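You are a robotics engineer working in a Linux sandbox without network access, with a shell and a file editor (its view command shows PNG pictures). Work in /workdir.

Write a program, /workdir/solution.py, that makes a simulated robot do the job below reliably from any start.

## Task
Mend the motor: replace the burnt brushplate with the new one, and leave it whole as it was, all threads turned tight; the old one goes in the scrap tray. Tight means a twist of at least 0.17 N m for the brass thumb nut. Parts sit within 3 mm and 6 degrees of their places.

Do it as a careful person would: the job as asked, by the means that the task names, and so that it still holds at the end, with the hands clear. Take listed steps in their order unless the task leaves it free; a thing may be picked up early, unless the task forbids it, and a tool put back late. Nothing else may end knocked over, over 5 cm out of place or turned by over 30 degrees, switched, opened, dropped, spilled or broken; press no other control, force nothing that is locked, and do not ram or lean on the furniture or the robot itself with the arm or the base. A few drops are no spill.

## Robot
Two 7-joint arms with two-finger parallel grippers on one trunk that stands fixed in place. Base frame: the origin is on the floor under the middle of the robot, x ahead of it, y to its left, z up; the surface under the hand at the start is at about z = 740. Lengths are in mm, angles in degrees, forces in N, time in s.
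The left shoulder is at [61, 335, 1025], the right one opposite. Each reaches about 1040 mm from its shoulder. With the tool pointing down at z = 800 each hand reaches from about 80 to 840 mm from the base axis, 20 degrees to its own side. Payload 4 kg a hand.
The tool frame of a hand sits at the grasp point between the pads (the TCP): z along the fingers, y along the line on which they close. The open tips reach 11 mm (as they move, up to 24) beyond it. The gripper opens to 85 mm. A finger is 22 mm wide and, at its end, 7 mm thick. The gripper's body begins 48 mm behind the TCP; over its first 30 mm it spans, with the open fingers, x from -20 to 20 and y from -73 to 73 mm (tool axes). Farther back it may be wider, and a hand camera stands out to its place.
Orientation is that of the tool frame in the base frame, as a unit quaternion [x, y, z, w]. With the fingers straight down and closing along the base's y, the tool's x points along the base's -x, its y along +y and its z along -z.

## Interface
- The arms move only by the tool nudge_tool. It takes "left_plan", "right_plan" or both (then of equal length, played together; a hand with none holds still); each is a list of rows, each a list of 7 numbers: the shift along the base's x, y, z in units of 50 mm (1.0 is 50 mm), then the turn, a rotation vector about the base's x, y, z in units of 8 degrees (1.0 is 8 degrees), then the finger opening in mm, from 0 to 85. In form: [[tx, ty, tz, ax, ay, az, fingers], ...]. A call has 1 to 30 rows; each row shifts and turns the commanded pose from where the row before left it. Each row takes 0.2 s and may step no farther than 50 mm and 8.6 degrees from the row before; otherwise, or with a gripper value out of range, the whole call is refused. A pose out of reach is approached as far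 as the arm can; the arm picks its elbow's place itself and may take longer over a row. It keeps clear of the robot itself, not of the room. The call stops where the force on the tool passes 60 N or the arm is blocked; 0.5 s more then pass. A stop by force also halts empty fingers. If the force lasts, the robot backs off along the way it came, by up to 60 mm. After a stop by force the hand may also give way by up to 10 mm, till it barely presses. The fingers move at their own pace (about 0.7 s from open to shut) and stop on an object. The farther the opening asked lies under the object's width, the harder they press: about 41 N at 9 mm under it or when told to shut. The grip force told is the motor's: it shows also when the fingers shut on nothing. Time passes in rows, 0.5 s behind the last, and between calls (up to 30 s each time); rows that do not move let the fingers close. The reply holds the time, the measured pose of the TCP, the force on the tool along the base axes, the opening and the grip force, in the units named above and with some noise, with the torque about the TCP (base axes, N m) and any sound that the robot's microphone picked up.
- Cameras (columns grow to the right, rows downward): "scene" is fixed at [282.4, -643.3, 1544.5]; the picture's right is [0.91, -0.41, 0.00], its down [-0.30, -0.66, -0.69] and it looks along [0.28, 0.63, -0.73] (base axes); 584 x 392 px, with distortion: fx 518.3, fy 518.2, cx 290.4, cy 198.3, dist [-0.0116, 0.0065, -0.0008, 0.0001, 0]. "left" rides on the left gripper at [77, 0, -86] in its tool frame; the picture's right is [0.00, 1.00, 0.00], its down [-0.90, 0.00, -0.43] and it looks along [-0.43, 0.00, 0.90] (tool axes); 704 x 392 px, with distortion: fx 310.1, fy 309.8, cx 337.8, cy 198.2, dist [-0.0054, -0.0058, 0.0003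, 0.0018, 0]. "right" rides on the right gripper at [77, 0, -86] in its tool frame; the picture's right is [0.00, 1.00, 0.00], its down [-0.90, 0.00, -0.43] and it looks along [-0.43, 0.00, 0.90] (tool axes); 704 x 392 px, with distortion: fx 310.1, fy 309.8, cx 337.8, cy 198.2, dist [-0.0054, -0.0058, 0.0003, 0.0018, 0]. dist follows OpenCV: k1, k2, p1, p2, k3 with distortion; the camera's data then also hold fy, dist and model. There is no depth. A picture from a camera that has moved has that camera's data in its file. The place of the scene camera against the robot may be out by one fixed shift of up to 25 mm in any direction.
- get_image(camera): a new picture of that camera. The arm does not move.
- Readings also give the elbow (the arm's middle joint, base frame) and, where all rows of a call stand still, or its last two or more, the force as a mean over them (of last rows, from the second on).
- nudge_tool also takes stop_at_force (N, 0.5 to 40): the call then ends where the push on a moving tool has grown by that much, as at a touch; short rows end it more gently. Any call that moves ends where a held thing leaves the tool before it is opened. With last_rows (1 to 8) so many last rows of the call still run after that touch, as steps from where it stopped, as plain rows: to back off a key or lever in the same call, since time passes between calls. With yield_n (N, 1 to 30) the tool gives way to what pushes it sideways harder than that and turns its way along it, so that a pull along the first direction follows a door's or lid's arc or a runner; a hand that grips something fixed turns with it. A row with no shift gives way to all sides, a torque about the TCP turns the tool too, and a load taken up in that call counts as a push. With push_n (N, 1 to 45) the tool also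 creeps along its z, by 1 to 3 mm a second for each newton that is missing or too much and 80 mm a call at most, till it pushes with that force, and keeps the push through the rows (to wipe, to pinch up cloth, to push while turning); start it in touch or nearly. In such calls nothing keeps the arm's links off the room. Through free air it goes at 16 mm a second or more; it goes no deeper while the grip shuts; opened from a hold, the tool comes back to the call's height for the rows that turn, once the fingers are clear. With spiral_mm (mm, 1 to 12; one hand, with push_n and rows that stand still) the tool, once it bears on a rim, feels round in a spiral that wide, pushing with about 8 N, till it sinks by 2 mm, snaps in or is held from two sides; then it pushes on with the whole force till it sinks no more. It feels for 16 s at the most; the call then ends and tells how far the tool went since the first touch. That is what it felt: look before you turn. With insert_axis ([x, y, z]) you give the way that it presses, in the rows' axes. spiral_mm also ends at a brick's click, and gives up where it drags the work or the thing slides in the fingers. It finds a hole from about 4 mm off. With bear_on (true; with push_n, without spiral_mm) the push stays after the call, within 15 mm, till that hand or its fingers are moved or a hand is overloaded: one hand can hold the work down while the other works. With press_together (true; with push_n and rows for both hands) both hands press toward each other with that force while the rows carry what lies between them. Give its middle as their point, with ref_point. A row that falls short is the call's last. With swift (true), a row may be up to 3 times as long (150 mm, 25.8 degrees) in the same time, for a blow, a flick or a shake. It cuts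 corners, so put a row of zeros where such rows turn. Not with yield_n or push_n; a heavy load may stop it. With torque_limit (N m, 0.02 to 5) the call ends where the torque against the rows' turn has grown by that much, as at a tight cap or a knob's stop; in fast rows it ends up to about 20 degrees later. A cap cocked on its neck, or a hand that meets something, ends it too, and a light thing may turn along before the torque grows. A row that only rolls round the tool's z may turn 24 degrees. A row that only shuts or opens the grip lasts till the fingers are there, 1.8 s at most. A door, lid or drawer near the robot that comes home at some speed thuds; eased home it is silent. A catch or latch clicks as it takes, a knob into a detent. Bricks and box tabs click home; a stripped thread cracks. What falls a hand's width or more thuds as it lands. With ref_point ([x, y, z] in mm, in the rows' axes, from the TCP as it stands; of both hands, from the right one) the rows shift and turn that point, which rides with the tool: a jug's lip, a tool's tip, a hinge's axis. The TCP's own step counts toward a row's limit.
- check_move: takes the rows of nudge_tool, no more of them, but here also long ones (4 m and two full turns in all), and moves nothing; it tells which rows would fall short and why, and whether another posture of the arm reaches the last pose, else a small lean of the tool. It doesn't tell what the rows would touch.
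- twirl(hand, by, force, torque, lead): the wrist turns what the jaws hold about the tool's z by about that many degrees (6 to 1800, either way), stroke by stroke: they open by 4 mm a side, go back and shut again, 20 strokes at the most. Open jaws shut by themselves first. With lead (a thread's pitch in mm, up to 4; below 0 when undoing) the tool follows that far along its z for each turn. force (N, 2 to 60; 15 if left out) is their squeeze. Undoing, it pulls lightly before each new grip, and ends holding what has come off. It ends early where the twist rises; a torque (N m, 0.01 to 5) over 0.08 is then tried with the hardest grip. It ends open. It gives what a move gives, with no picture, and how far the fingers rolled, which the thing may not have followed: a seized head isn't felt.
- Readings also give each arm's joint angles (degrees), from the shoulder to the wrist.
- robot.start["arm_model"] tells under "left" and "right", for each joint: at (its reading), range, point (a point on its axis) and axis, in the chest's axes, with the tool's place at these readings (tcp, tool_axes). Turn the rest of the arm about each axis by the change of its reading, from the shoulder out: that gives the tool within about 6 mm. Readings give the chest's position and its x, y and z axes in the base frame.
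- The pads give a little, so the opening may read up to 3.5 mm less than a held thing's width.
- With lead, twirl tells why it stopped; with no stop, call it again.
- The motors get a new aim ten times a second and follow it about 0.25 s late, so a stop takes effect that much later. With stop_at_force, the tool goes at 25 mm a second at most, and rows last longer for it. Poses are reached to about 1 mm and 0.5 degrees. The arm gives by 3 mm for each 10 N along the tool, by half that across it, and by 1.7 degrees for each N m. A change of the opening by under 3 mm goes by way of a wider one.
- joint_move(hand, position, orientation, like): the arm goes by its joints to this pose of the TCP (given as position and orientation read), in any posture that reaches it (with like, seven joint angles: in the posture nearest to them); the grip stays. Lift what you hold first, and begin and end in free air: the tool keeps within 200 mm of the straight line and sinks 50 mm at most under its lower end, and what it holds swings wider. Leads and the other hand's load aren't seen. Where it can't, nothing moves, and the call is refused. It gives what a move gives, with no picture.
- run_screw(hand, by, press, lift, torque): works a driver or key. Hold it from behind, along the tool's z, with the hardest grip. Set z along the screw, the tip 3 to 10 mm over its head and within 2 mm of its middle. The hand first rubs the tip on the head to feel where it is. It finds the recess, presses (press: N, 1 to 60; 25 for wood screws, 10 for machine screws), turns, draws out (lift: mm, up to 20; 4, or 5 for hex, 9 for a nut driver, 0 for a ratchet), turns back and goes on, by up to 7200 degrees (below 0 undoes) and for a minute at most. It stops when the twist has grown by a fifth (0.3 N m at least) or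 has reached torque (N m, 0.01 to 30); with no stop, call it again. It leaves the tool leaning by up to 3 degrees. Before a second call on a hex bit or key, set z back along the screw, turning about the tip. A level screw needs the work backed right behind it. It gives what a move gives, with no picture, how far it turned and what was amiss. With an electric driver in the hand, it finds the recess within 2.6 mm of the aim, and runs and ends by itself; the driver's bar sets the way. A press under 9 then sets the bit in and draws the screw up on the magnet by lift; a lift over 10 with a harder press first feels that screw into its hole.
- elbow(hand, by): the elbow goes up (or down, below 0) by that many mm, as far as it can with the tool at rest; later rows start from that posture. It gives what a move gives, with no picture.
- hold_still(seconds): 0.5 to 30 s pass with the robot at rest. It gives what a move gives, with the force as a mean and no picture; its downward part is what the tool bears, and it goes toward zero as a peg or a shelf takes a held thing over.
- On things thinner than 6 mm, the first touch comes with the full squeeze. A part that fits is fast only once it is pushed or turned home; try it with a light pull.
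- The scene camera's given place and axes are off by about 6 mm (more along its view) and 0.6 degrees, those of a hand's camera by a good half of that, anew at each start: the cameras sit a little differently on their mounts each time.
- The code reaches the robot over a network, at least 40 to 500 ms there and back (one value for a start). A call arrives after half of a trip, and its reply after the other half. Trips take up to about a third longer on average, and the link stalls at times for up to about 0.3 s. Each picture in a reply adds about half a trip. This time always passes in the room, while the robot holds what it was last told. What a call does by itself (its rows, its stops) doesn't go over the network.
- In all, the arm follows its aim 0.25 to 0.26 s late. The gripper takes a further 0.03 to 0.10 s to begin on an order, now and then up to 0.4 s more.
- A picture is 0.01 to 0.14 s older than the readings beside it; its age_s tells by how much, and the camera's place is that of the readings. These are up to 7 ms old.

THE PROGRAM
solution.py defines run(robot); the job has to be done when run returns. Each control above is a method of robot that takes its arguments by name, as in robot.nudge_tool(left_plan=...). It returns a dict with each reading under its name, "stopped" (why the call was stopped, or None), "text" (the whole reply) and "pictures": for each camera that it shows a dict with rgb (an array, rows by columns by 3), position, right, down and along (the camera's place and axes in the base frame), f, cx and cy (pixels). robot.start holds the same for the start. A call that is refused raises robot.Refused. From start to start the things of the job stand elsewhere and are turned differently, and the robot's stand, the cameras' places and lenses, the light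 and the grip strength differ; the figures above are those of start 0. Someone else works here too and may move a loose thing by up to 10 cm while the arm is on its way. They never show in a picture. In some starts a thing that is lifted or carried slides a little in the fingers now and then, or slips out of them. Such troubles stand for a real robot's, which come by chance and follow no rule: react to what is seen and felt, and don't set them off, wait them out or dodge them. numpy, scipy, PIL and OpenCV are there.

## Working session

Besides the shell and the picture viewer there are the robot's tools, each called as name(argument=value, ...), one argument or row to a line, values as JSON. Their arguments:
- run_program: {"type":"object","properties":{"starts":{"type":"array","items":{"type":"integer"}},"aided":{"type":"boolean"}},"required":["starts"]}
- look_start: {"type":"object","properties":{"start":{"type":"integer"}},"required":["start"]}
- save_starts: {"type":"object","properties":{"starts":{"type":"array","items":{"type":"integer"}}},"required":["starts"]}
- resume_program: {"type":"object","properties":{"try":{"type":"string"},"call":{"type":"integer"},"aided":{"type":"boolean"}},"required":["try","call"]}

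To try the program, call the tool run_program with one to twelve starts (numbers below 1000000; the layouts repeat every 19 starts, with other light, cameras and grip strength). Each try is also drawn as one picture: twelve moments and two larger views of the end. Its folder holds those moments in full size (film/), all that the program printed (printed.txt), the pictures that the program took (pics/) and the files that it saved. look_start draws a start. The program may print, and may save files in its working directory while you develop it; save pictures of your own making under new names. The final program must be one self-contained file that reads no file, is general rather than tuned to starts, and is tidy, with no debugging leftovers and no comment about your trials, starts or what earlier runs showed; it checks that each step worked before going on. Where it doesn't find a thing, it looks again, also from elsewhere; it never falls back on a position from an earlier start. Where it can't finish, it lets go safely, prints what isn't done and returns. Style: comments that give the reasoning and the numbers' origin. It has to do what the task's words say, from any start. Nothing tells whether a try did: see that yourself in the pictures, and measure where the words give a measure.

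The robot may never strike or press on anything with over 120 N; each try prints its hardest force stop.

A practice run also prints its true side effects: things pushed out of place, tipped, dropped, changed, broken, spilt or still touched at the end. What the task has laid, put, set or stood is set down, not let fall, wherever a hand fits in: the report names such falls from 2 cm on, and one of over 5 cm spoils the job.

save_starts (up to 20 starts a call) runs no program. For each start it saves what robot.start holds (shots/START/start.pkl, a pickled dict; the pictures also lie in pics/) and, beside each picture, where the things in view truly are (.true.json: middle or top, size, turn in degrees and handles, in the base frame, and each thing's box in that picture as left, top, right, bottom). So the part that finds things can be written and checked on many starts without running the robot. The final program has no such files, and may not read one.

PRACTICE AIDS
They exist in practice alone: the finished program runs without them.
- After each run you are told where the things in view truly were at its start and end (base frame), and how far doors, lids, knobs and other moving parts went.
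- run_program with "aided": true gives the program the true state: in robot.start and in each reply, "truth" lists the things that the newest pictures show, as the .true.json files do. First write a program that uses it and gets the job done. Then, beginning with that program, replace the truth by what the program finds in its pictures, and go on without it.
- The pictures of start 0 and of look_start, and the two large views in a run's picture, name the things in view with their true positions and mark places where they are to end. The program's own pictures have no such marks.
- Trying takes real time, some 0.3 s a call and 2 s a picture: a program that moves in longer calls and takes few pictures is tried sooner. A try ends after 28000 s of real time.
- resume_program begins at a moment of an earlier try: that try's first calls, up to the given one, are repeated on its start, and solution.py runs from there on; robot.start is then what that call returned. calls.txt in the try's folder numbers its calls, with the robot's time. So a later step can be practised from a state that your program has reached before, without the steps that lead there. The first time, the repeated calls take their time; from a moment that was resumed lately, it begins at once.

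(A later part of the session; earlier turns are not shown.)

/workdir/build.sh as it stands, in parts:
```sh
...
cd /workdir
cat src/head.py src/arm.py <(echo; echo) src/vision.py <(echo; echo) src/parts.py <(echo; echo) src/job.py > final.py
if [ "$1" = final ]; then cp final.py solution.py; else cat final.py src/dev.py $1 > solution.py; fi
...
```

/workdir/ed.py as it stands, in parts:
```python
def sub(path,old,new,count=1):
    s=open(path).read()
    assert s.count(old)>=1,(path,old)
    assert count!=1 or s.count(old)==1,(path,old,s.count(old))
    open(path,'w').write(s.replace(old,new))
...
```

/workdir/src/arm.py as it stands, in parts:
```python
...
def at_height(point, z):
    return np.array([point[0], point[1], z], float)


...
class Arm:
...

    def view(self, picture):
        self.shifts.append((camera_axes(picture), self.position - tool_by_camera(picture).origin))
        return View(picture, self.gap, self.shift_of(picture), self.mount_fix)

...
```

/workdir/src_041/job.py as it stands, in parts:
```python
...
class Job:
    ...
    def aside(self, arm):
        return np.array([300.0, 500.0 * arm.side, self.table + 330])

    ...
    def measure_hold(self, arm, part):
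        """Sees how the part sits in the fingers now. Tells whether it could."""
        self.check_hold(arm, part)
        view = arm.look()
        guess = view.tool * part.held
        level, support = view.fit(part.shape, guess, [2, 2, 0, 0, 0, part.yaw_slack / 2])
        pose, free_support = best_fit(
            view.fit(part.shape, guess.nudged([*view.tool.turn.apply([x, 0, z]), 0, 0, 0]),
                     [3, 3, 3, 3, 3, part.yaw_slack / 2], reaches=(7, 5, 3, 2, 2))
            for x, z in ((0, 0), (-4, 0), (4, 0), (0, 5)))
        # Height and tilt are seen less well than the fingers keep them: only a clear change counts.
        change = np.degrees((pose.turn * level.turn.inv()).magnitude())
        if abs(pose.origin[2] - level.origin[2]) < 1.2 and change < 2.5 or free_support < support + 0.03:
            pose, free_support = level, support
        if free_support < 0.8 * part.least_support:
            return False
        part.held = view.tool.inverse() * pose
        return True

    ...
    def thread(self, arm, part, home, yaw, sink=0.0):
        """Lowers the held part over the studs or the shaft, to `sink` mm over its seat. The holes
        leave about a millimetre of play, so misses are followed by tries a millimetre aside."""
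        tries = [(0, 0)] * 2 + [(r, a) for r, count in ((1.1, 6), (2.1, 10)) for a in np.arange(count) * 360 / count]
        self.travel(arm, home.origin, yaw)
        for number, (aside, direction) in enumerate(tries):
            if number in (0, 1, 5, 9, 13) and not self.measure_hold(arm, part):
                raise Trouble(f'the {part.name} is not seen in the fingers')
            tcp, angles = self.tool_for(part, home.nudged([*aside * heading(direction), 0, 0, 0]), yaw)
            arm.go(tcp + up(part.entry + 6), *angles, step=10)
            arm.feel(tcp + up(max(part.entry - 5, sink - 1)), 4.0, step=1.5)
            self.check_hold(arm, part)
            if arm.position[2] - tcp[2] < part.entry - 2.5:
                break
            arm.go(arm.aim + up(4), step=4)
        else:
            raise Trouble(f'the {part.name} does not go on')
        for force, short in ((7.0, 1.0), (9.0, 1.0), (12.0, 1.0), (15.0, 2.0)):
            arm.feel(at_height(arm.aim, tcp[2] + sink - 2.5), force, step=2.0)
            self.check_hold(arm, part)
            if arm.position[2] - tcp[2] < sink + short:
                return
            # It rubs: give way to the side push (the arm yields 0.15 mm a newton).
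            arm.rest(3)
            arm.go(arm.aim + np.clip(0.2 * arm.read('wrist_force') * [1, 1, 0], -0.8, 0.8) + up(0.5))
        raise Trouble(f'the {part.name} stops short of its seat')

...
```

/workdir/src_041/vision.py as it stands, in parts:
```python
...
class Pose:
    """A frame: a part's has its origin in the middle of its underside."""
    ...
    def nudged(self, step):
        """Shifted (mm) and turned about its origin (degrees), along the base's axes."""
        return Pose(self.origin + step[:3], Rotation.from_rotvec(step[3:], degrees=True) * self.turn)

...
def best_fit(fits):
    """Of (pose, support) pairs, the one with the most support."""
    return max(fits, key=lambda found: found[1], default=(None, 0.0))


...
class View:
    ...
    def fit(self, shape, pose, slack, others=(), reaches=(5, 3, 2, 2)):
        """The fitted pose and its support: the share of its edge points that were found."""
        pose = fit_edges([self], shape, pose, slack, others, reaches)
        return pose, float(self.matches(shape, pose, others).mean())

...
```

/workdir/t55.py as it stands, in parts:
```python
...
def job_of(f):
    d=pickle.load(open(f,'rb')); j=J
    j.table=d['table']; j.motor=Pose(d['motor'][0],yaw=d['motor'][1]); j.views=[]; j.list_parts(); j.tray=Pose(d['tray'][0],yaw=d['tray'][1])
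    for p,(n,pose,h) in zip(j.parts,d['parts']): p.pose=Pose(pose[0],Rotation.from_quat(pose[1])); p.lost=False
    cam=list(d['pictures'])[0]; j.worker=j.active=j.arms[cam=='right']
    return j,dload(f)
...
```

```bash
cd /workdir && cat src/dev.py && cat t62.py t55.py ed.py lg.sh lg2.sh && cat vlib.py | head -60 && ls runs | tail -15
```

```text
# ======================= practice harness (not part of the final program)
import pickle, sys, functools, traceback
np.set_printoptions(suppress=True, precision=1, linewidth=200)
LOG = open('log.txt', 'w', buffering=1)
DEV = dict(job=None, n=0, calls=0, t=0, truth=None, depth=0, last=None)
def log(*a): print(f"[{DEV['calls']:3} {DEV['t']:6.1f}]", ' ' * DEV['depth'], *a, file=LOG)
KEY = {'nut': 13, 'cover': 19.5, 'disc': 5, 'new': 7.5, 'burnt': 7.5}
def truth_of(part, pose):
    key = [k for k in KEY if k in part.name][0]
    c = [t for t in DEV['truth'] or [] if key in t['name'] and 'centre' in t]
    if not c or pose is None: return f'{part.name}: est {None if pose is None else pose.origin} {pose and round(pose.yaw, 1)} {pose and round(pose.tilt, 1)} truth {[(t["centre"], t["yaw"], t["tilt"]) for t in c]}'
    mid = pose(up(KEY[key])); t = min(c, key=lambda t: np.linalg.norm(mid - t['centre']))
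    return f"{part.name}: err {mid - t['centre']} yaw {0 if key in ('nut',) else wrap(pose.yaw - t['yaw'] - 90):.1f} tilt {pose.tilt:.1f} | true {t['centre']} {t['yaw']} {t['tilt']}"
class Spy:
    def __init__(s, robot): s.r = robot; s.start = robot.start; s.Refused = robot.Refused; s.state = robot.start
    def __getattr__(s, name):
        def call(**k):
            DEV['calls'] += 1
            o = getattr(s.r, name)(**k)
            job = DEV['job']
            if name == 'get_image':
                arm = [a for a in job.arms if a.name == k['camera']]
                DEV['truth'] = o.get('truth'); DEV['n'] += 1
                p = dict(o['pictures'][k['camera']]); p['png'] = cv2.imencode('.png', p.pop('rgb'))[1]
                fr = [f.name for f in traceback.extract_stack() if f.name not in ('look', 'call', 'wrapped', '<lambda>', '<genexpr>')]
                pickle.dump(dict(pictures={k['camera']: p}, truth=o.get('truth'), state={a: b for a, b in arm[0].reply.items() if a not in ('pictures', 'truth', 'arm_model')},
                                 fix=arm[0].mount_fix, shift=arm[0].position - tool_by_camera(p).origin if len(arm[0].shifts) < 8 else arm[0].shift_of(p), table=job.table, motor=job.motor and (job.motor.origin, job.motor.yaw),
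                                 tray=job.tray and (job.tray.origin, job.tray.yaw),
                                 parts=[(q.name, q.pose and (q.pose.origin, q.pose.turn.as_quat()), q.held and (q.held.origin, q.held.turn.as_quat())) for q in job.parts]),
                            open(f"p{DEV['calls']:03}_{fr[-1]}.pkl", 'wb'))
                log('picture', fr[-1])
            elif name != 'check_move':
                DEV['t'] = o['time']; h = 'left' if 'left_plan' in k or k.get('hand') == 'left' else 'right'
                arm = job.arms[h == 'right']
                if name == 'joint_move': log(o['text'].replace(chr(10), ' | ')[:600])
                goal = arm.aim + 50 * np.array(k[h + '_plan'])[:, :3].sum(0) if h + '_plan' in k else arm.aim
                e = angles_of(Rotation.from_quat(o[h + '_orientation']))
                extra = [l for l in o['text'].split('\n') if not l.startswith(('left_', 'right_', 'chest', 'time', 'left joints', 'right joints'))]
                log(name[:5], h[0], len(k.get(h + '_plan', [])), {a: b for a, b in k.items() if 'plan' not in a} or '', np.array(o[h + '_position']), 'd', np.array(o[h + '_position']) - goal, e, 'F', o[h + '_wrist_force'], 'T', o[h + '_ft_torque'], 'gap', o[h + '_finger_gap'], o[h + '_grip_force'], 'J7', np.round(o[h + '_joint angles'][3:]), *[x.split('; the comm')[0] for x in extra])
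            return o
        return call
def trace(name, after=None):
    f = getattr(Job, name)
    @functools.wraps(f)
    def wrapped(self, *a, **k):
        part = [x for x in a if isinstance(x, Part)]
        log('>', name, *[x.name for x in part]); DEV['depth'] += 1
        try:
            r = f(self, *a, **k)
        except Exception as t:
            if DEV['last'] is not t: log('TROUBLE', t if isinstance(t, Trouble) else traceback.format_exc())
            DEV['last'] = t
            raise
        finally:
            DEV['depth'] -= 1
        if after: log('<', name, after(self, a, part[0] if part else None, r))
        return r
    setattr(Job, name, wrapped)
for n in 'grip lift take set_down thread undo screw_on run_down tighten free_hand let_go release scrap install remove note_way_round find_missing'.split(): trace(n)
trace('survey', lambda j, a, p, r: f'merit {r[1]:.2f} ' + truth_of(p, r[0]))
for n in ('take_aslant','draw_out','stand_up','rescue','turn_over'):
    if hasattr(Job, n): trace(n)
trace('find_motor', lambda j, a, p, r: (j.motor.origin, j.motor.yaw))
trace('measure_motor', lambda j, a, p, r: (np.round(j.motor.origin, 2).tolist(), round(j.motor.yaw, 2), np.round(j.worker.mount_fix, 2).tolist(), j.worker.name))
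trace('calibrate_on', lambda j, a, p, r: (np.round(a[0].mount_fix, 2).tolist(), truth_of(p, p.pose)))
trace('list_parts', lambda j, a, p, r: (j.new.pose.origin, j.new.lost, j.tray and j.tray.origin))
for n in ('confirm', 'hunt'): trace(n, lambda j, a, p, r: truth_of(p, p.pose))
trace('measure_hold', lambda j, a, p, r: f"held {p.held.origin} {angles_of(p.held.turn)} " + truth_of(p, a[0].carried(p)))
trace('feel_height', lambda j, a, p, r: round(r - a[1][2], 2))
trace('lean_over', lambda j, a, p, r: (a[0].name, a[1:], r))
trace('check_tray', lambda j, a, p, r: (j.tray.origin, [t.get('top') for t in DEV['truth'] or [] if 'tray' in t['name']]))
def audit(job):
    """With the aid: how much farther each nut turns under the hardest twist."""
    def yaw(nut):
        job.worker.look()
        t = min((t for t in DEV['truth'] if 'nut' in t['name']), key=lambda t: flat_distance(t['centre'], nut.home.origin))
        return t['yaw']
    for nut in job.nuts:
        if not nut.is_home(): continue
        job.grip_on_stud(nut, sum(job.stroke_ends(nut)) / 2 + 60)
        a = yaw(nut); job.worker.twirl(90, 1.0); b = yaw(nut)
        job.release(job.worker, nut, nut.home)
        print('AUDIT', nut.name, 'turned on by', wrap(a - b))
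    job.stand_back(job.worker)
def run(robot):
    job = DEV['job'] = Job(Spy(robot)); job.run()
    print('calls', DEV['calls'], 'pictures', DEV['n'], 'time', DEV['t'])
    if robot.start.get('truth') and job.worker:
        try: audit(job)
        except Exception as e: print('audit failed', e)
from t55 import *
def replay(run):
    """new shift model over the run's pictures; returns job, arm, and a function file->view"""
    j=J; fs=sorted(glob.glob(f'runs/{run}/p*.pkl'),key=lambda f:int(f.split('/p')[-1].split('_')[0]))
    ms=[f for f in fs if 'measure_motor' in f]; cam=dload(ms[0]).cam; arm=j.arms[cam=='right']; arm.shifts=[]; arm.mount_fix=np.zeros(6)
    def view(f):
        d=dload(f); arm.reply=d.state; v=arm.view(d.source); v.name=f; v.o=d.o; v.d=d; return v
    views=[];S=[]
    for f in ms:
        v=view(f); j.table=v.d.table; j.motor=v.d.motor
        pair=j.find_nut_pair(v,j.motor.origin,60)
        if pair: views.append(v); S.append(v.project(np.array([n(up(26)) for n in pair])))
    after=dload(fs[fs.index(ms[-1])+1])
    j.table=after.table
    j.motor=arm.calibrate(views,S,np.array([[0,y,NUT_TOP] for y in STUDS]),Pose(at_height(j.motor.origin,j.table),yaw=j.motor.yaw))
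    return j,arm,view,fs,after.motor
if __name__=='__main__':
    for run in ['041_start130','024_start55','023_start34','040_start122','041_start128','041_start133']:
        try:
            j,arm,view,fs,old=replay(run); print(run,old.origin,'->',j.motor.origin,round(j.motor.yaw,2),arm.mount_fix)
        except Exception as e: print(run,e)
    j,arm,view,fs,old=replay('041_start130'); j.views=[]; j.list_parts(); ims=[]
    for f in fs:
        if 'measure_hold' in f and int(f.split('/p')[-1].split('_')[0]) in (111,698,701,723,748,773,857,882):
            v=view(f); h=v.o['parts'][2][2]; j.cover.held=Pose(h[0],Rotation.from_quat(h[1])); g=v.tool*j.cover.held
            p,s=v.fit(COVER,g,[2,2,0,0,0,2]); print(f,h[0],(v.tool.inverse()*p).origin,s)
            ims.append(cv2.resize(draw(v,[(COVER,p)],sc=2,box=700),(500,500),interpolation=cv2.INTER_AREA))
    sheet(ims,4)
import pickle,sys,cv2,numpy as np,glob,re
from vlib import *
exec(open('src/job.py').read())
class R: start=pickle.load(open('shots/12/start.pkl','rb'))
J=Job(R)
def job_of(f):
    d=pickle.load(open(f,'rb')); j=J
    j.table=d['table']; j.motor=Pose(d['motor'][0],yaw=d['motor'][1]); j.views=[]; j.list_parts(); j.tray=Pose(d['tray'][0],yaw=d['tray'][1])
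    for p,(n,pose,h) in zip(j.parts,d['parts']): p.pose=Pose(pose[0],Rotation.from_quat(pose[1])); p.lost=False
    cam=list(d['pictures'])[0]; j.worker=j.active=j.arms[cam=='right']
    return j,dload(f)
def before(run,pat,k=0):
    L=open(f'runs/{run}/log.txt').read().split('\n')
    i=[n for n,l in enumerate(L) if 'TROUBLE' in l and pat in l][k]
    return int(re.match(r'\[ *(\d+)',L[i]).group(1))
def first_lookout(run,k=0):
    n=before(run,'not found',k)
    fs=[f for f in sorted(glob.glob(f'runs/{run}/p*.pkl')) if int(f.split('/p')[-1][:3])<=n]
    return fs[-9:]
if __name__=='__main__':
  ims=[]
  for s in (3,5,10,14,0,2):
    fs=first_lookout(f'037_start{s}')
    def key(f):
        v=dload(f); t=[t for t in true(v,'nut') if t['centre'][2]<800]
        return np.linalg.norm(v.eye-t[0]['centre']) if t and v.shows(v.project(np.array([[t[0]['centre']]])))[0,0] else 1e9
    for f in sorted(fs,key=key)[:2]:
        if key(f)>1e8: continue
        j,v=job_of(f); t=[t for t in true(v,'nut') if t['centre'][2]<800][0]; c=np.array(t['centre'])
        px=v.project(c); im=cv2.getRectSubPix(np.ascontiguousarray(v.picture['rgb'][...,::-1]),(80,80),tuple(map(float,px)))
        m=cv2.getRectSubPix((has_tint(v.colour,'brass')*255).astype(np.uint8),(80,80),tuple(map(float,px)))
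        im=cv2.resize(np.hstack([im,np.dstack([m]*3)]),None,fx=3,fy=3,interpolation=0); cv2.putText(im,f[9:-13]+f" tilt {t['tilt']}",(4,14),0,.5,(0,255,255),1); ims.append(im)
        col=cv2.getRectSubPix(v.colour,(9,9),tuple(map(float,px))).reshape(-1,3)
        print(f,c,t['tilt'],'r/g',np.percentile(col[:,0]/col[:,1],[10,50,90]),'b/g',np.percentile(col[:,2]/col[:,1],[10,50,90]),'v',np.percentile(col.mean(1),[10,50,90]))
        for z in (740,744):
            ps=[p for p in v.patches(at_height(c,z),80,'brass',50,cell=1.,bridge=9) if flat_distance(p.mean(0),c)<45]
            print('   ',z,[(len(p),np.ptp(p,axis=0).max(),round(j.nuts[0].fit_fallen(v,p,())[1],2)) for p in ps])
  sheet(ims,3)
def sub(path,old,new,count=1):
    s=open(path).read()
    assert s.count(old)>=1,(path,old)
    assert count!=1 or s.count(old)==1,(path,old,s.count(old))
    open(path,'w').write(s.replace(old,new))
def between(path,first,last,new):
    s=open(path).read()
    assert s.count(first)==1,(first,s.count(first))
    a=s.index(first); b=s.index(last,a)
    open(path,'w').write(s[:a]+new+s[b:])
#!/bin/bash
# lg.sh RUN FROM TO : compact log between call numbers
awk -v a=$2 -v b=$3 '{n=$0; sub(/^\[ */,"",n); n=n+0; if (n>=a && n<=b) print}' runs/$1/log.txt | sed -E 's/stopped in row/STOP/; s/\((right|left) hand\): the force on the tool changed by as much as was asked//; s/ J7 \[[^]]*\]//; s/\{.stop_at_force.: ([0-9.]+)\}/f\1/; s/ +/ /g' | { if [ "$4" = T ]; then cat; else sed -E 's/ T \[[^]]*\]//'; fi; } | cut -c1-${5:-230}
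#!/bin/bash
# lg2.sh RUN PATTERN N : the N lines before the first match
grep -m${4:-1} -B$3 "$2" runs/$1/log.txt | sed -E 's/stopped in row/STOP/; s/\((right|left) hand\): the force on the tool changed by as much as was asked//; s/\{.stop_at_force.: ([0-9.]+)\}/f\1/; s/ T \[[^]]*\]//; s/ +/ /g' | cut -c1-260
import pickle,glob,sys
exec(''.join(open('src/'+f+'.py').read() for f in ('head','arm','vision','parts')))
np.set_printoptions(suppress=True,precision=2,linewidth=160)
def load(f,fix=np.zeros(6),shift=np.zeros(3)):
    o=pickle.load(open(f,'rb')); c,p=list(o['pictures'].items())[0]
    gap=o['state'][c+'_finger_gap'] if 'state' in o else None
    v=View(p,gap,shift,fix); v.truth=o.get('truth'); v.cam=c; v.state=o.get('state'); v.name=f
    return v
def true(v,key):
    return [t for t in v.truth if key in t['name'] and 'centre' in t]
def draw(v,items,sc=3,box=None,mask=True):
    im=cv2.resize(np.ascontiguousarray(v.picture['rgb'][...,::-1]),None,fx=sc,fy=sc,interpolation=cv2.INTER_CUBIC)
    if mask:
        cs,_=cv2.findContours(cv2.resize(v.usable,None,fx=sc,fy=sc,interpolation=0),cv2.RETR_LIST,cv2.CHAIN_APPROX_SIMPLE); cv2.drawContours(im,cs,-1,(255,128,0),1)
    allp=[]
    for sh,po in items:
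        pts,px,n=v.outline(sh,po)
        if not len(px): continue
        off,w=v.snap(px,n,2); allp.append(px)
        for q,o,ww in zip(px,off,w):
            cv2.circle(im,tuple(np.round((q+.5)*sc-.5).astype(int)),1,(0,255,0) if abs(o)<1 and ww>.2 else (0,0,255),-1)
    if box:
        c=(np.vstack(allp).mean(0) if allp else np.array([352,196]))*sc
        im=cv2.getRectSubPix(im,(box,box),tuple(map(float,np.round(c))))
    cv2.putText(im,getattr(v,'name','')[-26:],(4,14),0,.45,(0,255,255),1)
    return im
def sheet(ims,cols,out='v/a.png'):
    ims=list(ims)
    while len(ims)%cols: ims.append(ims[0]*0)
    cv2.imwrite(out,np.vstack([np.hstack(ims[k:k+cols]) for k in range(0,len(ims),cols)]))

def shift_of(files):
    d=[]
    for f in files:
        o=pickle.load(open(f,'rb')); c,p=list(o['pictures'].items())[0]
        d.append(np.array(o['state'][c+'_position'])-tool_by_camera(p).origin)
    return np.mean(d,0)
def circle_fit(items,x,y,r,z,shape,reach=2.5,fixz=False,name='',sel=None):
    """items: (view,pose); fits radius and height of one circle"""
    a=np.linspace(0,2*np.pi,120,endpoint=False); u=np.c_[np.cos(a),np.sin(a),0*a]; t=np.c_[-np.sin(a),np.cos(a),0*a]
    P=lambda r,z:u*r+[x,y,z]
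    for it in range(4):
        M=[]
        for v,po in items:
            px=v.project(po(P(r,z))); al=v.project(po(P(r,z)+.1*t))-px; n=al[:,::-1]*[1,-1]/np.hypot(*al.T)[:,None]
            ok=v.shows(px[None])[0]&~shape.hides(P(r,z),po.inverse()(v.eye),-1.0)
            if ok.sum()<3: continue
            off,w=v.snap(px[ok],n[ok],reach); M.append((v,po,ok,px[ok]+off[:,None]*n[ok],n[ok],w))
        f=lambda q:np.concatenate([((v.project(po(P(q[0],q[1])[ok]))-tg)*n).sum(1)*w for v,po,ok,tg,n,w in M]+[[(q[1]-z)*(1000 if fixz else .1)]])
        o=least_squares(f,[r,z],loss='cauchy',f_scale=.5); r,z=o.x
    w=np.concatenate([m[5] for m in M])
    print(f'{name} r {r:.2f} z {z:.2f} med|res| {np.median(np.abs(o.fun[:-1][w>.3])):.2f} clear {np.mean(w>.3):.2f} n {len(w)}')

def dload(f):
    """dev-harness pickle"""
    o=pickle.load(open(f,'rb')); c,p=list(o['pictures'].items())[0]
    p=dict(p); p['rgb']=cv2.imdecode(p['png'],1)
    v=View(p,o['state'][c+'_finger_gap'],o['shift'],o['fix']); v.truth=o.get('truth'); v.cam=c; v.state=o['state']; v.name=f; v.o=o
    v.motor=o['motor'] and Pose(o['motor'][0],yaw=o['motor'][1]); v.table=o['table']
    return v
040_start125
040_start126
040_start127
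041_start128
041_start129
041_start130
041_start131
041_start132
041_start133
041_start134
041_start135
041_start136
041_start137
041_start138
041_start139
```

```bash
cd /workdir && cat > t63.py <<'EOF'
from t55 import *
def level_fits(view, part):
    guess = view.tool * part.held
    pose, fs = best_fit(view.fit(part.shape, guess.nudged([*view.tool.turn.apply([x, 0, z]), 0, 0, 0]), [3, 3, 3, 3, 3, part.yaw_slack / 2], reaches=(7, 5, 3, 2, 2)) for x, z in ((0, 0), (-4, 0), (4, 0), (0, 5)))
    return [view.fit(part.shape, Pose(at_height(s.origin, guess.origin[2]), guess.turn), [2, 2, 0, 0, 0, part.yaw_slack / 2]) for s in (guess, pose)], (pose, fs), guess
rows=[]
for f in sorted(glob.glob('runs/04[01]_start*/p*measure_hold.pkl')):
    if 'start130' in f: continue
    j,v=job_of(f)
    for p,(n,pose,h) in zip(j.parts,v.o['parts']):
        if h:
            p.held=Pose(h[0],Rotation.from_quat(h[1]))
            (a,b),free,g=level_fits(v,p)
            d=np.linalg.norm(a[0].origin-b[0].origin)
            rows.append((n,d,a[1],b[1]))
            if d>0.25: print(f,n,round(d,2),round(a[1],2),round(b[1],2),round(free[1],2),a[0].origin-g.origin,b[0].origin-g.origin)
print(len(rows),np.percentile([r[1] for r in rows],[50,90,99]))
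EOF
time python3 t63.py
```

```text
runs/041_start131/p213_measure_hold.pkl new brushplate 0.31 0.19 0.17 0.81 [-0.16 -0.41  0.  ] [-0.01 -0.14  0.  ]
251 [0.01 0.05 0.19]
real	0m15.635s
user	0m15.499s
sys	0m0.245s
```

```bash
cd /workdir && ./lg.sh 041_start131 205 232
```

```text
[205 514.6] nudge l 2 [655.1 201.8 773.6] d [-2.1 -1.1 0.3] [14. -0.2 0. ] F [0.5, -0.1, 0.0] gap 79.9 0.0
[206 516.0] nudge l 2 [655.1 201.9 773.7] d [-2. -0.9 0.4] [14. -0.1 0. ] F [-0.1, 0.5, -0.4] gap 79.9 0.1
[207 517.8] nudge l 4 f6.0 [654.4 201.9 760.6] d [-2.8 -1. -0.3] [14. -0.2 0. ] F [-0.8, 0.5, -1.2] gap 79.9 0.0
[208 519.8] nudge l 1 [654.7 201.8 761. ] d [-1.3 -0.6 0.2] [13.9 -0.1 0. ] F [-0.2, -0.5, 2.4] gap 67.9 42.6
[209 521.1] nudge l 2 [654.3 201.9 761. ] d [-1.7 -0.5 0.2] [13.9 -0.1 0. ] F [0.4, 0.1, 0.5] gap 67.9 42.5
[209 521.1] > lift new brushplate
[210 522.9] nudge l 4 f20.0 [654.5 203. 774.5] d [-1.5 0.6 -0.3] [14. -0.1 0. ] F [0.2, -0.5, -1.0] gap 67.9 42.3
[211 525.0] nudge l 6 [655.5 202.6 911.3] d [ 0.1 -0. 1.6] [14. -0.2 0. ] F [0.2, -0.8, -0.7] gap 67.9 42.8
[211 525.0] > thread new brushplate
[212 527.2] nudge l 6 [584.3 2.2 907.9] d [-0.6 2.2 -1.8] [43.3 0.1 -0.3] F [0.3, 0.0, -1.5] gap 67.9 42.2
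[212 527.2] > measure_hold new brushplate
[213 527.2] picture measure_hold
[213 527.2] < measure_hold held [-3.3 0.1 26.9] [45.2 1.5 -1.2] new brushplate: est [586.8 4.5 881. ] -1.8 2.1 truth []
[214 529.8] nudge l 5 [582.6 -1.7 878.8] d [-0.7 0.2 -0.9] [43.9 -1.7 0.3] F [0.5, 0.3, -0.8] gap 67.9 43.1
[215 532.4] nudge l 8 f4.0 [583.3 -2.5 869. ] d [-0. -0.6 0.3] [44.2 -1.8 0.4] F [-3.0, 0.1, -0.3] gap 67.9 42.7
[216 536.3] nudge l 15 f7.0 [583.1 -2.3 841.6] d [-0.2 -0.4 2.4] [44. -1.9 0. ] F [-1.4, 0.6, 2.8] gap 67.9 42.3
[216 536.3] > release new brushplate
[217 538.1] nudge l 1 [583.1 -2.3 841.6] d [-0.2 -0.4 2.4] [44. -1.9 0. ] F [0.4, 0.0, -0.1] gap 80.7 0.0
[218 539.2] nudge l 1 [583.1 -2.3 841.6] d [-0.2 -0.4 2.4] [44. -1.9 0. ] F [0.1, 0.2, 0.4] gap 80.7 0.1
[219 540.8] nudge l 3 [583.5 -1.3 851.3] d [-0.1 0.3 -0.3] [44. -1.9 0. ] F [0.0, 0.0, -0.5] gap 80.7 0.0
[220 542.0] nudge l 2 [583. 0.8 880.3] d [-1.9 0.8 0.4] [44. -1.9 0. ] F [0.3, -0.4, -0.3] gap 84.8 0.1
[220 542.0] > confirm new brushplate
[221 542.0] picture confirm
[221 542.0] < confirm new brushplate: est [584.9 -0. 814.7] -0.2 0.0 truth []
[221 542.0] > install insulating disc
[221 542.0] > take insulating disc
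[222 544.1] nudge l 2 [584.4 0.1 907.6] d [-0.3 0.1 -2.1] [44.2 -0.1 0. ] F [0.6, 0.2, 0.0] gap 84.8 0.1
[223 546.5] nudge l 7 [525.1 180.1 908.5] d [ 1.4 0.4 -1.2] [-0.1 0.1 -0.2] F [0.0, 0.5, -0.9] gap 84.8 0.1
[224 548.4] nudge l 5 [521. 180.4 798.5] d [-2.7 0.7 -1.2] [ 0. 0.1 -0.1] F [-0.6, 0.3, 0.3] gap 84.8 0.1
[224 548.4] > confirm insulating disc
[225 548.4] picture confirm
[225 548.4] < confirm insulating disc: est [524. 179.6 739.7] -89.4 0.0 truth []
[225 548.4] > grip insulating disc
[226 550.8] nudge l 2 [522.1 180.5 799.1] d [-1.9 0.9 -0.5] [ 0. 0.1 -0.1] F [-0.5, -0.6, 0.5] gap 35.9 0.1
[227 552.7] nudge l 5 f6.0 [524.2 180.9 777.7] d [ 0.2 1.3 -0.5] [ 0. -0. -0.1] F [0.5, -0.8, -0.3] gap 35.9 0.0
[228 554.1] nudge l 2 [523.9 179.4 777.3] d [-0.1 -0.2 -0.9] [ 0. 0.1 -0.1] F [-0.4, 0.2, 0.9] gap 35.9 0.1
[229 555.4] nudge l 2 [524. 179.4 777.4] d [ 0. -0.2 -0.8] [ 0. 0.1 -0.1] F [0.1, -0.6, -0.1] gap 35.9 0.0
[230 556.9] nudge l 3 f6.0 [524.7 178.8 766.1] d [ 0.7 -0.8 -0.1] [ 0. 0.1 -0.1] F [0.5, -0.3, 0.2] gap 35.9 0.0
[231 558.5] nudge l 1 [524.6 178.9 766.4] d [ 0.3 -0.4 0.2] [ 0. 0.1 -0.1] F [0.3, 0.6, 0.5] gap 20.0 43.1
[232 559.8] nudge l 2 [524.6 178.9 766.4] d [ 0.3 -0.4 0.2] [ 0. 0.1 -0.1] F [-0.4, -0.4, 0.9] gap 20.0 42.5
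[232 559.8] > lift insulating disc
```

```bash
cd /workdir && python3 - <<'EOF'
from ed import *
sub('src/job.py', """        level, support = view.fit(part.shape, guess, [2, 2, 0, 0, 0, part.yaw_slack / 2])
        pose, free_support = best_fit(
            view.fit(part.shape, guess.nudged([*view.tool.turn.apply([x, 0, z]), 0, 0, 0]),
                     [3, 3, 3, 3, 3, part.yaw_slack / 2], reaches=(7, 5, 3, 2, 2))
            for x, z in ((0, 0), (-4, 0), (4, 0), (0, 5)))
""", """        pose, free_support = best_fit(
            view.fit(part.shape, guess.nudged([*view.tool.turn.apply([x, 0, z]), 0, 0, 0]),
                     [3, 3, 3, 3, 3, part.yaw_slack / 2], reaches=(7, 5, 3, 2, 2))
            for x, z in ((0, 0), (-4, 0), (4, 0), (0, 5)))
        level, support = best_fit(
            view.fit(part.shape, Pose(at_height(start.origin, guess.origin[2]), guess.turn),
                     [2, 2, 0, 0, 0, part.yaw_slack / 2]) for start in (guess, pose))
""")
sub('src/job.py', """        leave about a millimetre of play, so misses are followed by tries a millimetre aside.\"\"\"
        tries = [(0, 0)] * 2 + [(r, a) for r, count in ((1.1, 6), (2.1, 10)) for a in np.arange(count) * 360 / count]
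""", """        leave about a millimetre of play, so misses are followed by tries on rings a millimetre apart.\"\"\"
        rings = ((0, 2), (1.1, 6), (2.1, 10), (3.1, 15))
        tries = [(radius, k * 360 / count) for radius, count in rings for k in range(count)]
""")
sub('src/job.py', "if number in (0, 1, 5, 9, 13) and not self.measure_hold(arm, part):", "if (number == 0 or number % 4 == 1) and not self.measure_hold(arm, part):")
sub('src/arm.py', """    def view(self, picture):
        self.shifts""", """    def view(self, picture):
        \"\"\"A picture of this hand's camera, in the frame of the arm's readings.\"\"\"
        self.shifts""")
EOF
./build.sh
```

```text
1928 solution.py
```

run_program(
  starts=[130,140,141,142,143,144,145,146,147,148,149,150],
)

```text
start 130: the program ran to its end; ended at 837 s after 358 calls; force stops 0; side effects: none; picture: runs/042_start130/film.png
truly, at the start (base frame, mm): new brushplate middle [541.0, 167.0, 747.0], turned -116.0 degrees; motor end cover middle [685.0, -50.0, 831.0], turned -90.0 degrees; brass thumb nut middle [685.0, -12.0, 850.0], turned -90.0 degrees; brass thumb nut middle [685.0, -88.0, 850.0], turned -90.0 degrees; scrap tray top [658.0, -313.0, 744.0], turned -107.0 degrees; scrap tray middle [658.0, -313.0, 752.0], turned -107.0 degrees
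truly, at the end (base frame, mm): new brushplate middle [685.0, -50.0, 822.0], turned -91.0 degrees; motor end cover middle [686.0, -50.0, 831.0], turned -90.0 degrees; brass thumb nut middle [685.0, -12.0, 850.0], turned -91.0 degrees; brass thumb nut middle [685.0, -88.0, 850.0], turned -99.0 degrees; burnt brushplate middle [661.0, -316.0, 751.0], turned -60.0 degrees; scrap tray top [658.0, -313.0, 744.0], turned -107.0 degrees
calls 358 pictures 34 time 836.5

start 140: the program ran to its end; ended at 948 s after 397 calls; force stops 0; side effects: none; picture: runs/042_start140/film.png
truly, at the start (base frame, mm): new brushplate middle [683.0, 158.0, 747.0], turned -41.0 degrees; motor end cover middle [585.0, -50.0, 831.0], turned -90.0 degrees; brass thumb nut middle [585.0, -12.0, 850.0], turned -90.0 degrees; brass thumb nut middle [585.0, -88.0, 850.0], turned -90.0 degrees; scrap tray top [517.0, -299.0, 744.0], turned -91.0 degrees; scrap tray middle [517.0, -299.0, 752.0], turned -91.0 degrees
truly, at the end (base frame, mm): new brushplate middle [585.0, -50.0, 822.0], turned -89.0 degrees; insulating disc middle [585.0, -50.0, 835.0], turned -99.0 degrees; motor end cover middle [585.0, -50.0, 831.0], turned -90.0 degrees; brass thumb nut middle [585.0, -12.0, 850.0], turned -86.0 degrees; brass thumb nut middle [585.0, -88.0, 850.0], turned -92.0 degrees; burnt brushplate middle [523.0, -300.0, 751.0], turned -60.0 degrees; scrap tray top [517.0, -299.0, 744.0], turned -91.0 degrees; white loom lead middle [574.0, -526.0, 744.0]; scrap tray middle [517.0, -299.0, 752.0], turned -91.0 degrees
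calls 397 pictures 40 time 947.6

start 141: the program ran to its end; ended at 956 s after 368 calls; force stops 0; side effects: none; picture: runs/042_start141/film.png
truly, at the start (base frame, mm): new brushplate middle [537.0, 55.0, 747.0], turned 58.0 degrees; motor end cover middle [685.0, -50.0, 831.0], turned -90.0 degrees; brass thumb nut middle [685.0, -12.0, 850.0], turned -90.0 degrees; brass thumb nut middle [685.0, -88.0, 850.0], turned -90.0 degrees; scrap tray top [664.0, -315.0, 744.0], turned -106.0 degrees
truly, at the end (base frame, mm): new brushplate middle [684.0, -51.0, 822.0], turned -90.0 degrees; motor end cover middle [684.0, -50.0, 831.0], turned -90.0 degrees; brass thumb nut middle [685.0, -12.0, 850.0], turned -94.0 degrees; brass thumb nut middle [685.0, -88.0, 850.0], turned -98.0 degrees; burnt brushplate middle [665.0, -318.0, 751.0], turned -60.0 degrees; scrap tray top [664.0, -315.0, 744.0], turned -106.0 degrees
calls 368 pictures 35 time 956.1

start 142: the program ran to its end; ended at 1022 s after 425 calls; force stops 0; side effects: none; picture: runs/042_start142/film.png
truly, at the start (base frame, mm): new brushplate middle [692.0, 136.0, 747.0], turned 91.0 degrees; motor end cover middle [635.0, 0.0, 831.0], turned -90.0 degrees; brass thumb nut middle [635.0, 38.0, 850.0], turned -90.0 degrees; brass thumb nut middle [635.0, -38.0, 850.0], turned -90.0 degrees; scrap tray top [638.0, -198.0, 744.0], turned -104.0 degrees; scrap tray middle [638.0, -198.0, 752.0], turned -104.0 degrees
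truly, at the end (base frame, mm): new brushplate middle [635.0, 0.0, 822.0], turned -90.0 degrees; insulating disc middle [635.0, 0.0, 835.0], turned -91.0 degrees; motor end cover middle [635.0, 1.0, 831.0], turned -90.0 degrees; brass thumb nut middle [635.0, 38.0, 850.0], turned -86.0 degrees; brass thumb nut middle [635.0, -38.0, 850.0], turned -94.0 degrees; burnt brushplate middle [642.0, -201.0, 751.0], turned -46.0 degrees; scrap tray top [638.0, -198.0, 744.0], turned -104.0 degrees
calls 425 pictures 46 time 1022.2

start 143: the program ran to its end; ended at 838 s after 377 calls; force stops 0; side effects: none; picture: runs/042_start143/film.png
truly, at the start (base frame, mm): new brushplate middle [616.0, 258.0, 747.0], turned 59.0 degrees; motor end cover middle [535.0, 100.0, 831.0], turned -90.0 degrees; brass thumb nut middle [535.0, 138.0, 850.0], turned -90.0 degrees; brass thumb nut middle [535.0, 62.0, 850.0], turned -90.0 degrees; scrap tray top [589.0, -69.0, 744.0], turned -86.0 degrees; scrap tray middle [589.0, -69.0, 752.0], turned -86.0 degrees; white loom lead middle [524.0, -376.0, 744.0]; white loom plug middle [669.0, -310.0, 748.0], turned -90.0 degrees
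truly, at the end (base frame, mm): motor end cover middle [535.0, 101.0, 831.0], turned -89.0 degrees; brass thumb nut middle [535.0, 138.0, 850.0], turned -169.0 degrees; brass thumb nut middle [535.0, 62.0, 850.0], turned -113.0 degrees; burnt brushplate middle [591.0, -71.0, 751.0], turned -135.0 degrees; white loom lead middle [524.0, -376.0, 744.0]; blue loom lead middle [565.0, -454.0, 744.0]; red loom lead middle [570.0, -411.0, 744.0]; blue loom plug middle [604.0, -532.0, 748.0], turned -180.0 degrees
calls 377 pictures 35 time 837.7

start 144: the program ran to its end; ended at 933 s after 413 calls; force stops 0; side effects: none; picture: runs/042_start144/film.png
truly, at the start (base frame, mm): new brushplate middle [509.0, 250.0, 747.0], turned 97.0 degrees; motor end cover middle [535.0, 0.0, 831.0], turned -90.0 degrees; brass thumb nut middle [535.0, 38.0, 850.0], turned -90.0 degrees; brass thumb nut middle [535.0, -38.0, 850.0], turned -90.0 degrees; scrap tray top [617.0, -192.0, 744.0], turned -83.0 degrees; scrap tray middle [617.0, -192.0, 752.0], turned -83.0 degrees; motor leaflet middle [830.0, -62.0, 873.0], turned -92.0 degrees; white loom plug middle [669.0, -410.0, 748.0], turned -90.0 degrees; white loom lead middle [523.0, -476.0, 744.0]
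truly, at the end (base frame, mm): new brushplate middle [534.0, 0.0, 822.0], turned -90.0 degrees; motor end cover middle [535.0, 1.0, 831.0], turned -90.0 degrees; brass thumb nut middle [535.0, 38.0, 850.0], turned -114.0 degrees; brass thumb nut middle [535.0, -38.0, 850.0], turned -86.0 degrees; burnt brushplate middle [620.0, -194.0, 751.0], turned -45.0 degrees; scrap tray top [617.0, -192.0, 744.0], turned -83.0 degrees; white loom lead middle [523.0, -476.0, 744.0]; blue loom lead middle [564.0, -554.0, 744.0]; red loom lead middle [570.0, -512.0, 744.0]
screw on the left nut: the left nut is not seen where it should be
calls 413 pictures 44 time 933.4

start 145: the program ran to its end; ended at 808 s after 375 calls; force stops 0; side effects: none; picture: runs/042_start145/film.png
truly, at the start (base frame, mm): new brushplate middle [541.0, 184.0, 747.0], turned -58.0 degrees; motor end cover middle [585.0, -50.0, 831.0], turned -90.0 degrees; brass thumb nut middle [585.0, -12.0, 850.0], turned -90.0 degrees; brass thumb nut middle [585.0, -88.0, 850.0], turned -90.0 degrees; scrap tray top [499.0, -209.0, 744.0], turned -98.0 degrees; scrap tray middle [499.0, -209.0, 752.0], turned -98.0 degrees
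truly, at the end (base frame, mm): new brushplate middle [585.0, -49.0, 822.0], turned -91.0 degrees; motor end cover middle [585.0, -49.0, 831.0], turned -91.0 degrees; brass thumb nut middle [585.0, -12.0, 850.0], turned -84.0 degrees; brass thumb nut middle [585.0, -88.0, 850.0], turned -99.0 degrees; burnt brushplate middle [502.0, -209.0, 751.0], turned -46.0 degrees; scrap tray top [499.0, -209.0, 744.0], turned -98.0 degrees; white loom lead middle [574.0, -526.0, 744.0]
calls 375 pictures 35 time 807.5

start 146: the program ran to its end; ended at 912 s after 351 calls; force stops 0; side effects: none; picture: runs/042_start146/film.png
truly, at the start (base frame, mm): new brushplate middle [425.0, 51.0, 747.0], turned -16.0 degrees; motor end cover middle [585.0, 0.0, 831.0], turned -90.0 degrees; brass thumb nut middle [585.0, 38.0, 850.0], turned -90.0 degrees; brass thumb nut middle [585.0, -38.0, 850.0], turned -90.0 degrees; scrap tray top [635.0, -210.0, 744.0], turned -67.0 degrees; scrap tray middle [635.0, -210.0, 752.0], turned -67.0 degrees; white loom lead middle [574.0, -476.0, 744.0]; white loom plug middle [719.0, -410.0, 748.0], turned -90.0 degrees; red loom lead middle [620.0, -511.0, 744.0]; blue loom lead middle [615.0, -554.0, 744.0]
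truly, at the end (base frame, mm): new brushplate middle [585.0, 0.0, 822.0], turned -91.0 degrees; motor end cover middle [585.0, 0.0, 831.0], turned -91.0 degrees; brass thumb nut middle [585.0, 38.0, 850.0], turned -85.0 degrees; brass thumb nut middle [585.0, -38.0, 850.0], turned -90.0 degrees; burnt brushplate middle [638.0, -210.0, 751.0], turned -45.0 degrees; scrap tray top [635.0, -210.0, 744.0], turned -67.0 degrees; white loom lead middle [574.0, -476.0, 744.0]
calls 351 pictures 34 time 912.2

start 147: the program ran to its end; ended at 817 s after 389 calls; force stops 0; side effects: none; picture: runs/042_start147/film.png
truly, at the start (base frame, mm): new brushplate middle [441.0, 114.0, 747.0], turned 163.0 degrees; motor end cover middle [535.0, -50.0, 831.0], turned -90.0 degrees; brass thumb nut middle [535.0, -12.0, 850.0], turned -90.0 degrees; brass thumb nut middle [535.0, -88.0, 850.0], turned -90.0 degrees; scrap tray top [608.0, -300.0, 744.0], turned -86.0 degrees; scrap tray middle [608.0, -300.0, 752.0], turned -86.0 degrees; motor leaflet middle [757.0, 49.0, 873.0], turned -89.0 degrees
truly, at the end (base frame, mm): new brushplate middle [535.0, -49.0, 822.0], turned -91.0 degrees; motor end cover middle [535.0, -50.0, 831.0], turned -91.0 degrees; brass thumb nut middle [535.0, -12.0, 850.0], turned -86.0 degrees; brass thumb nut middle [535.0, -88.0, 850.0], turned -92.0 degrees; burnt brushplate middle [610.0, -302.0, 751.0], turned -60.0 degrees; scrap tray top [608.0, -300.0, 744.0], turned -86.0 degrees; white loom lead middle [524.0, -526.0, 744.0]; red loom lead middle [570.0, -561.0, 744.0]; blue loom lead middle [565.0, -604.0, 744.0]
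fit the new brushplate: the new brushplate has slipped out of the fingers
calls 389 pictures 39 time 816.6

start 148: the program ran to its end; ended at 916 s after 394 calls; force stops 0; side effects: none; picture: runs/042_start148/film.png
truly, at the start (base frame, mm): new brushplate middle [425.0, 198.0, 747.0], turned 116.0 degrees; motor end cover middle [535.0, 50.0, 831.0], turned -90.0 degrees; brass thumb nut middle [535.0, 88.0, 850.0], turned -90.0 degrees; brass thumb nut middle [535.0, 12.0, 850.0], turned -90.0 degrees; scrap tray top [683.0, -179.0, 744.0], turned -84.0 degrees; motor leaflet middle [745.0, 138.0, 873.0], turned -94.0 degrees; scrap tray middle [683.0, -179.0, 752.0], turned -84.0 degrees; white loom lead middle [524.0, -426.0, 744.0]
truly, at the end (base frame, mm): new brushplate middle [536.0, 51.0, 822.0], turned -90.0 degrees; motor end cover middle [536.0, 50.0, 831.0], turned -90.0 degrees; brass thumb nut middle [535.0, 88.0, 850.0], turned -80.0 degrees; brass thumb nut middle [535.0, 12.0, 850.0], turned -83.0 degrees; burnt brushplate middle [686.0, -177.0, 751.0], turned -40.0 degrees; scrap tray top [683.0, -179.0, 744.0], turned -84.0 degrees; white loom lead middle [524.0, -426.0, 744.0]; blue loom lead middle [565.0, -504.0, 744.0]; red loom lead middle [570.0, -461.0, 744.0]; blue loom plug middle [604.0, -582.0, 748.0], turned -180.0 degrees
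fit the cover: right arm stopped in row 5 (right hand): the held thing left the tool
calls 394 pictures 42 time 915.6

start 149: the program ran to its end; ended at 829 s after 373 calls; force stops 0; side effects: none; picture: runs/042_start149/film.png
truly, at the start (base frame, mm): new brushplate middle [541.0, 167.0, 747.0], turned -116.0 degrees; motor end cover middle [685.0, -50.0, 831.0], turned -90.0 degrees; brass thumb nut middle [685.0, -12.0, 850.0], turned -90.0 degrees; brass thumb nut middle [685.0, -88.0, 850.0], turned -90.0 degrees; scrap tray top [658.0, -313.0, 744.0], turned -107.0 degrees; scrap tray middle [658.0, -313.0, 752.0], turned -107.0 degrees
truly, at the end (base frame, mm): new brushplate middle [685.0, -49.0, 822.0], turned -90.0 degrees; motor end cover middle [685.0, -50.0, 831.0], turned -91.0 degrees; brass thumb nut middle [685.0, -12.0, 850.0], turned -93.0 degrees; brass thumb nut middle [685.0, -88.0, 850.0], turned -93.0 degrees; burnt brushplate middle [662.0, -317.0, 751.0], turned -61.0 degrees; scrap tray top [658.0, -313.0, 744.0], turned -107.0 degrees
calls 373 pictures 37 time 828.6

start 150: the program ran to its end; ended at 967 s after 401 calls; force stops 0; side effects: none; picture: runs/042_start150/film.png
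truly, at the start (base frame, mm): new brushplate middle [658.0, 203.0, 747.0], turned -120.0 degrees; motor end cover middle [585.0, 0.0, 831.0], turned -90.0 degrees; brass thumb nut middle [585.0, 38.0, 850.0], turned -90.0 degrees; brass thumb nut middle [585.0, -38.0, 850.0], turned -90.0 degrees; scrap tray top [551.0, -255.0, 744.0], turned -55.0 degrees; scrap tray middle [551.0, -255.0, 752.0], turned -55.0 degrees
truly, at the end (base frame, mm): new brushplate middle [585.0, 0.0, 822.0], turned -90.0 degrees; insulating disc middle [585.0, 0.0, 835.0], turned -91.0 degrees; motor end cover middle [586.0, 0.0, 831.0], turned -90.0 degrees; brass thumb nut middle [585.0, 38.0, 850.0], turned -79.0 degrees; brass thumb nut middle [585.0, -38.0, 850.0], turned -89.0 degrees; burnt brushplate middle [552.0, -256.0, 751.0], turned -45.0 degrees; scrap tray top [551.0, -255.0, 744.0], turned -55.0 degrees; white loom lead middle [573.0, -476.0, 744.0]
calls 401 pictures 41 time 967.2
```

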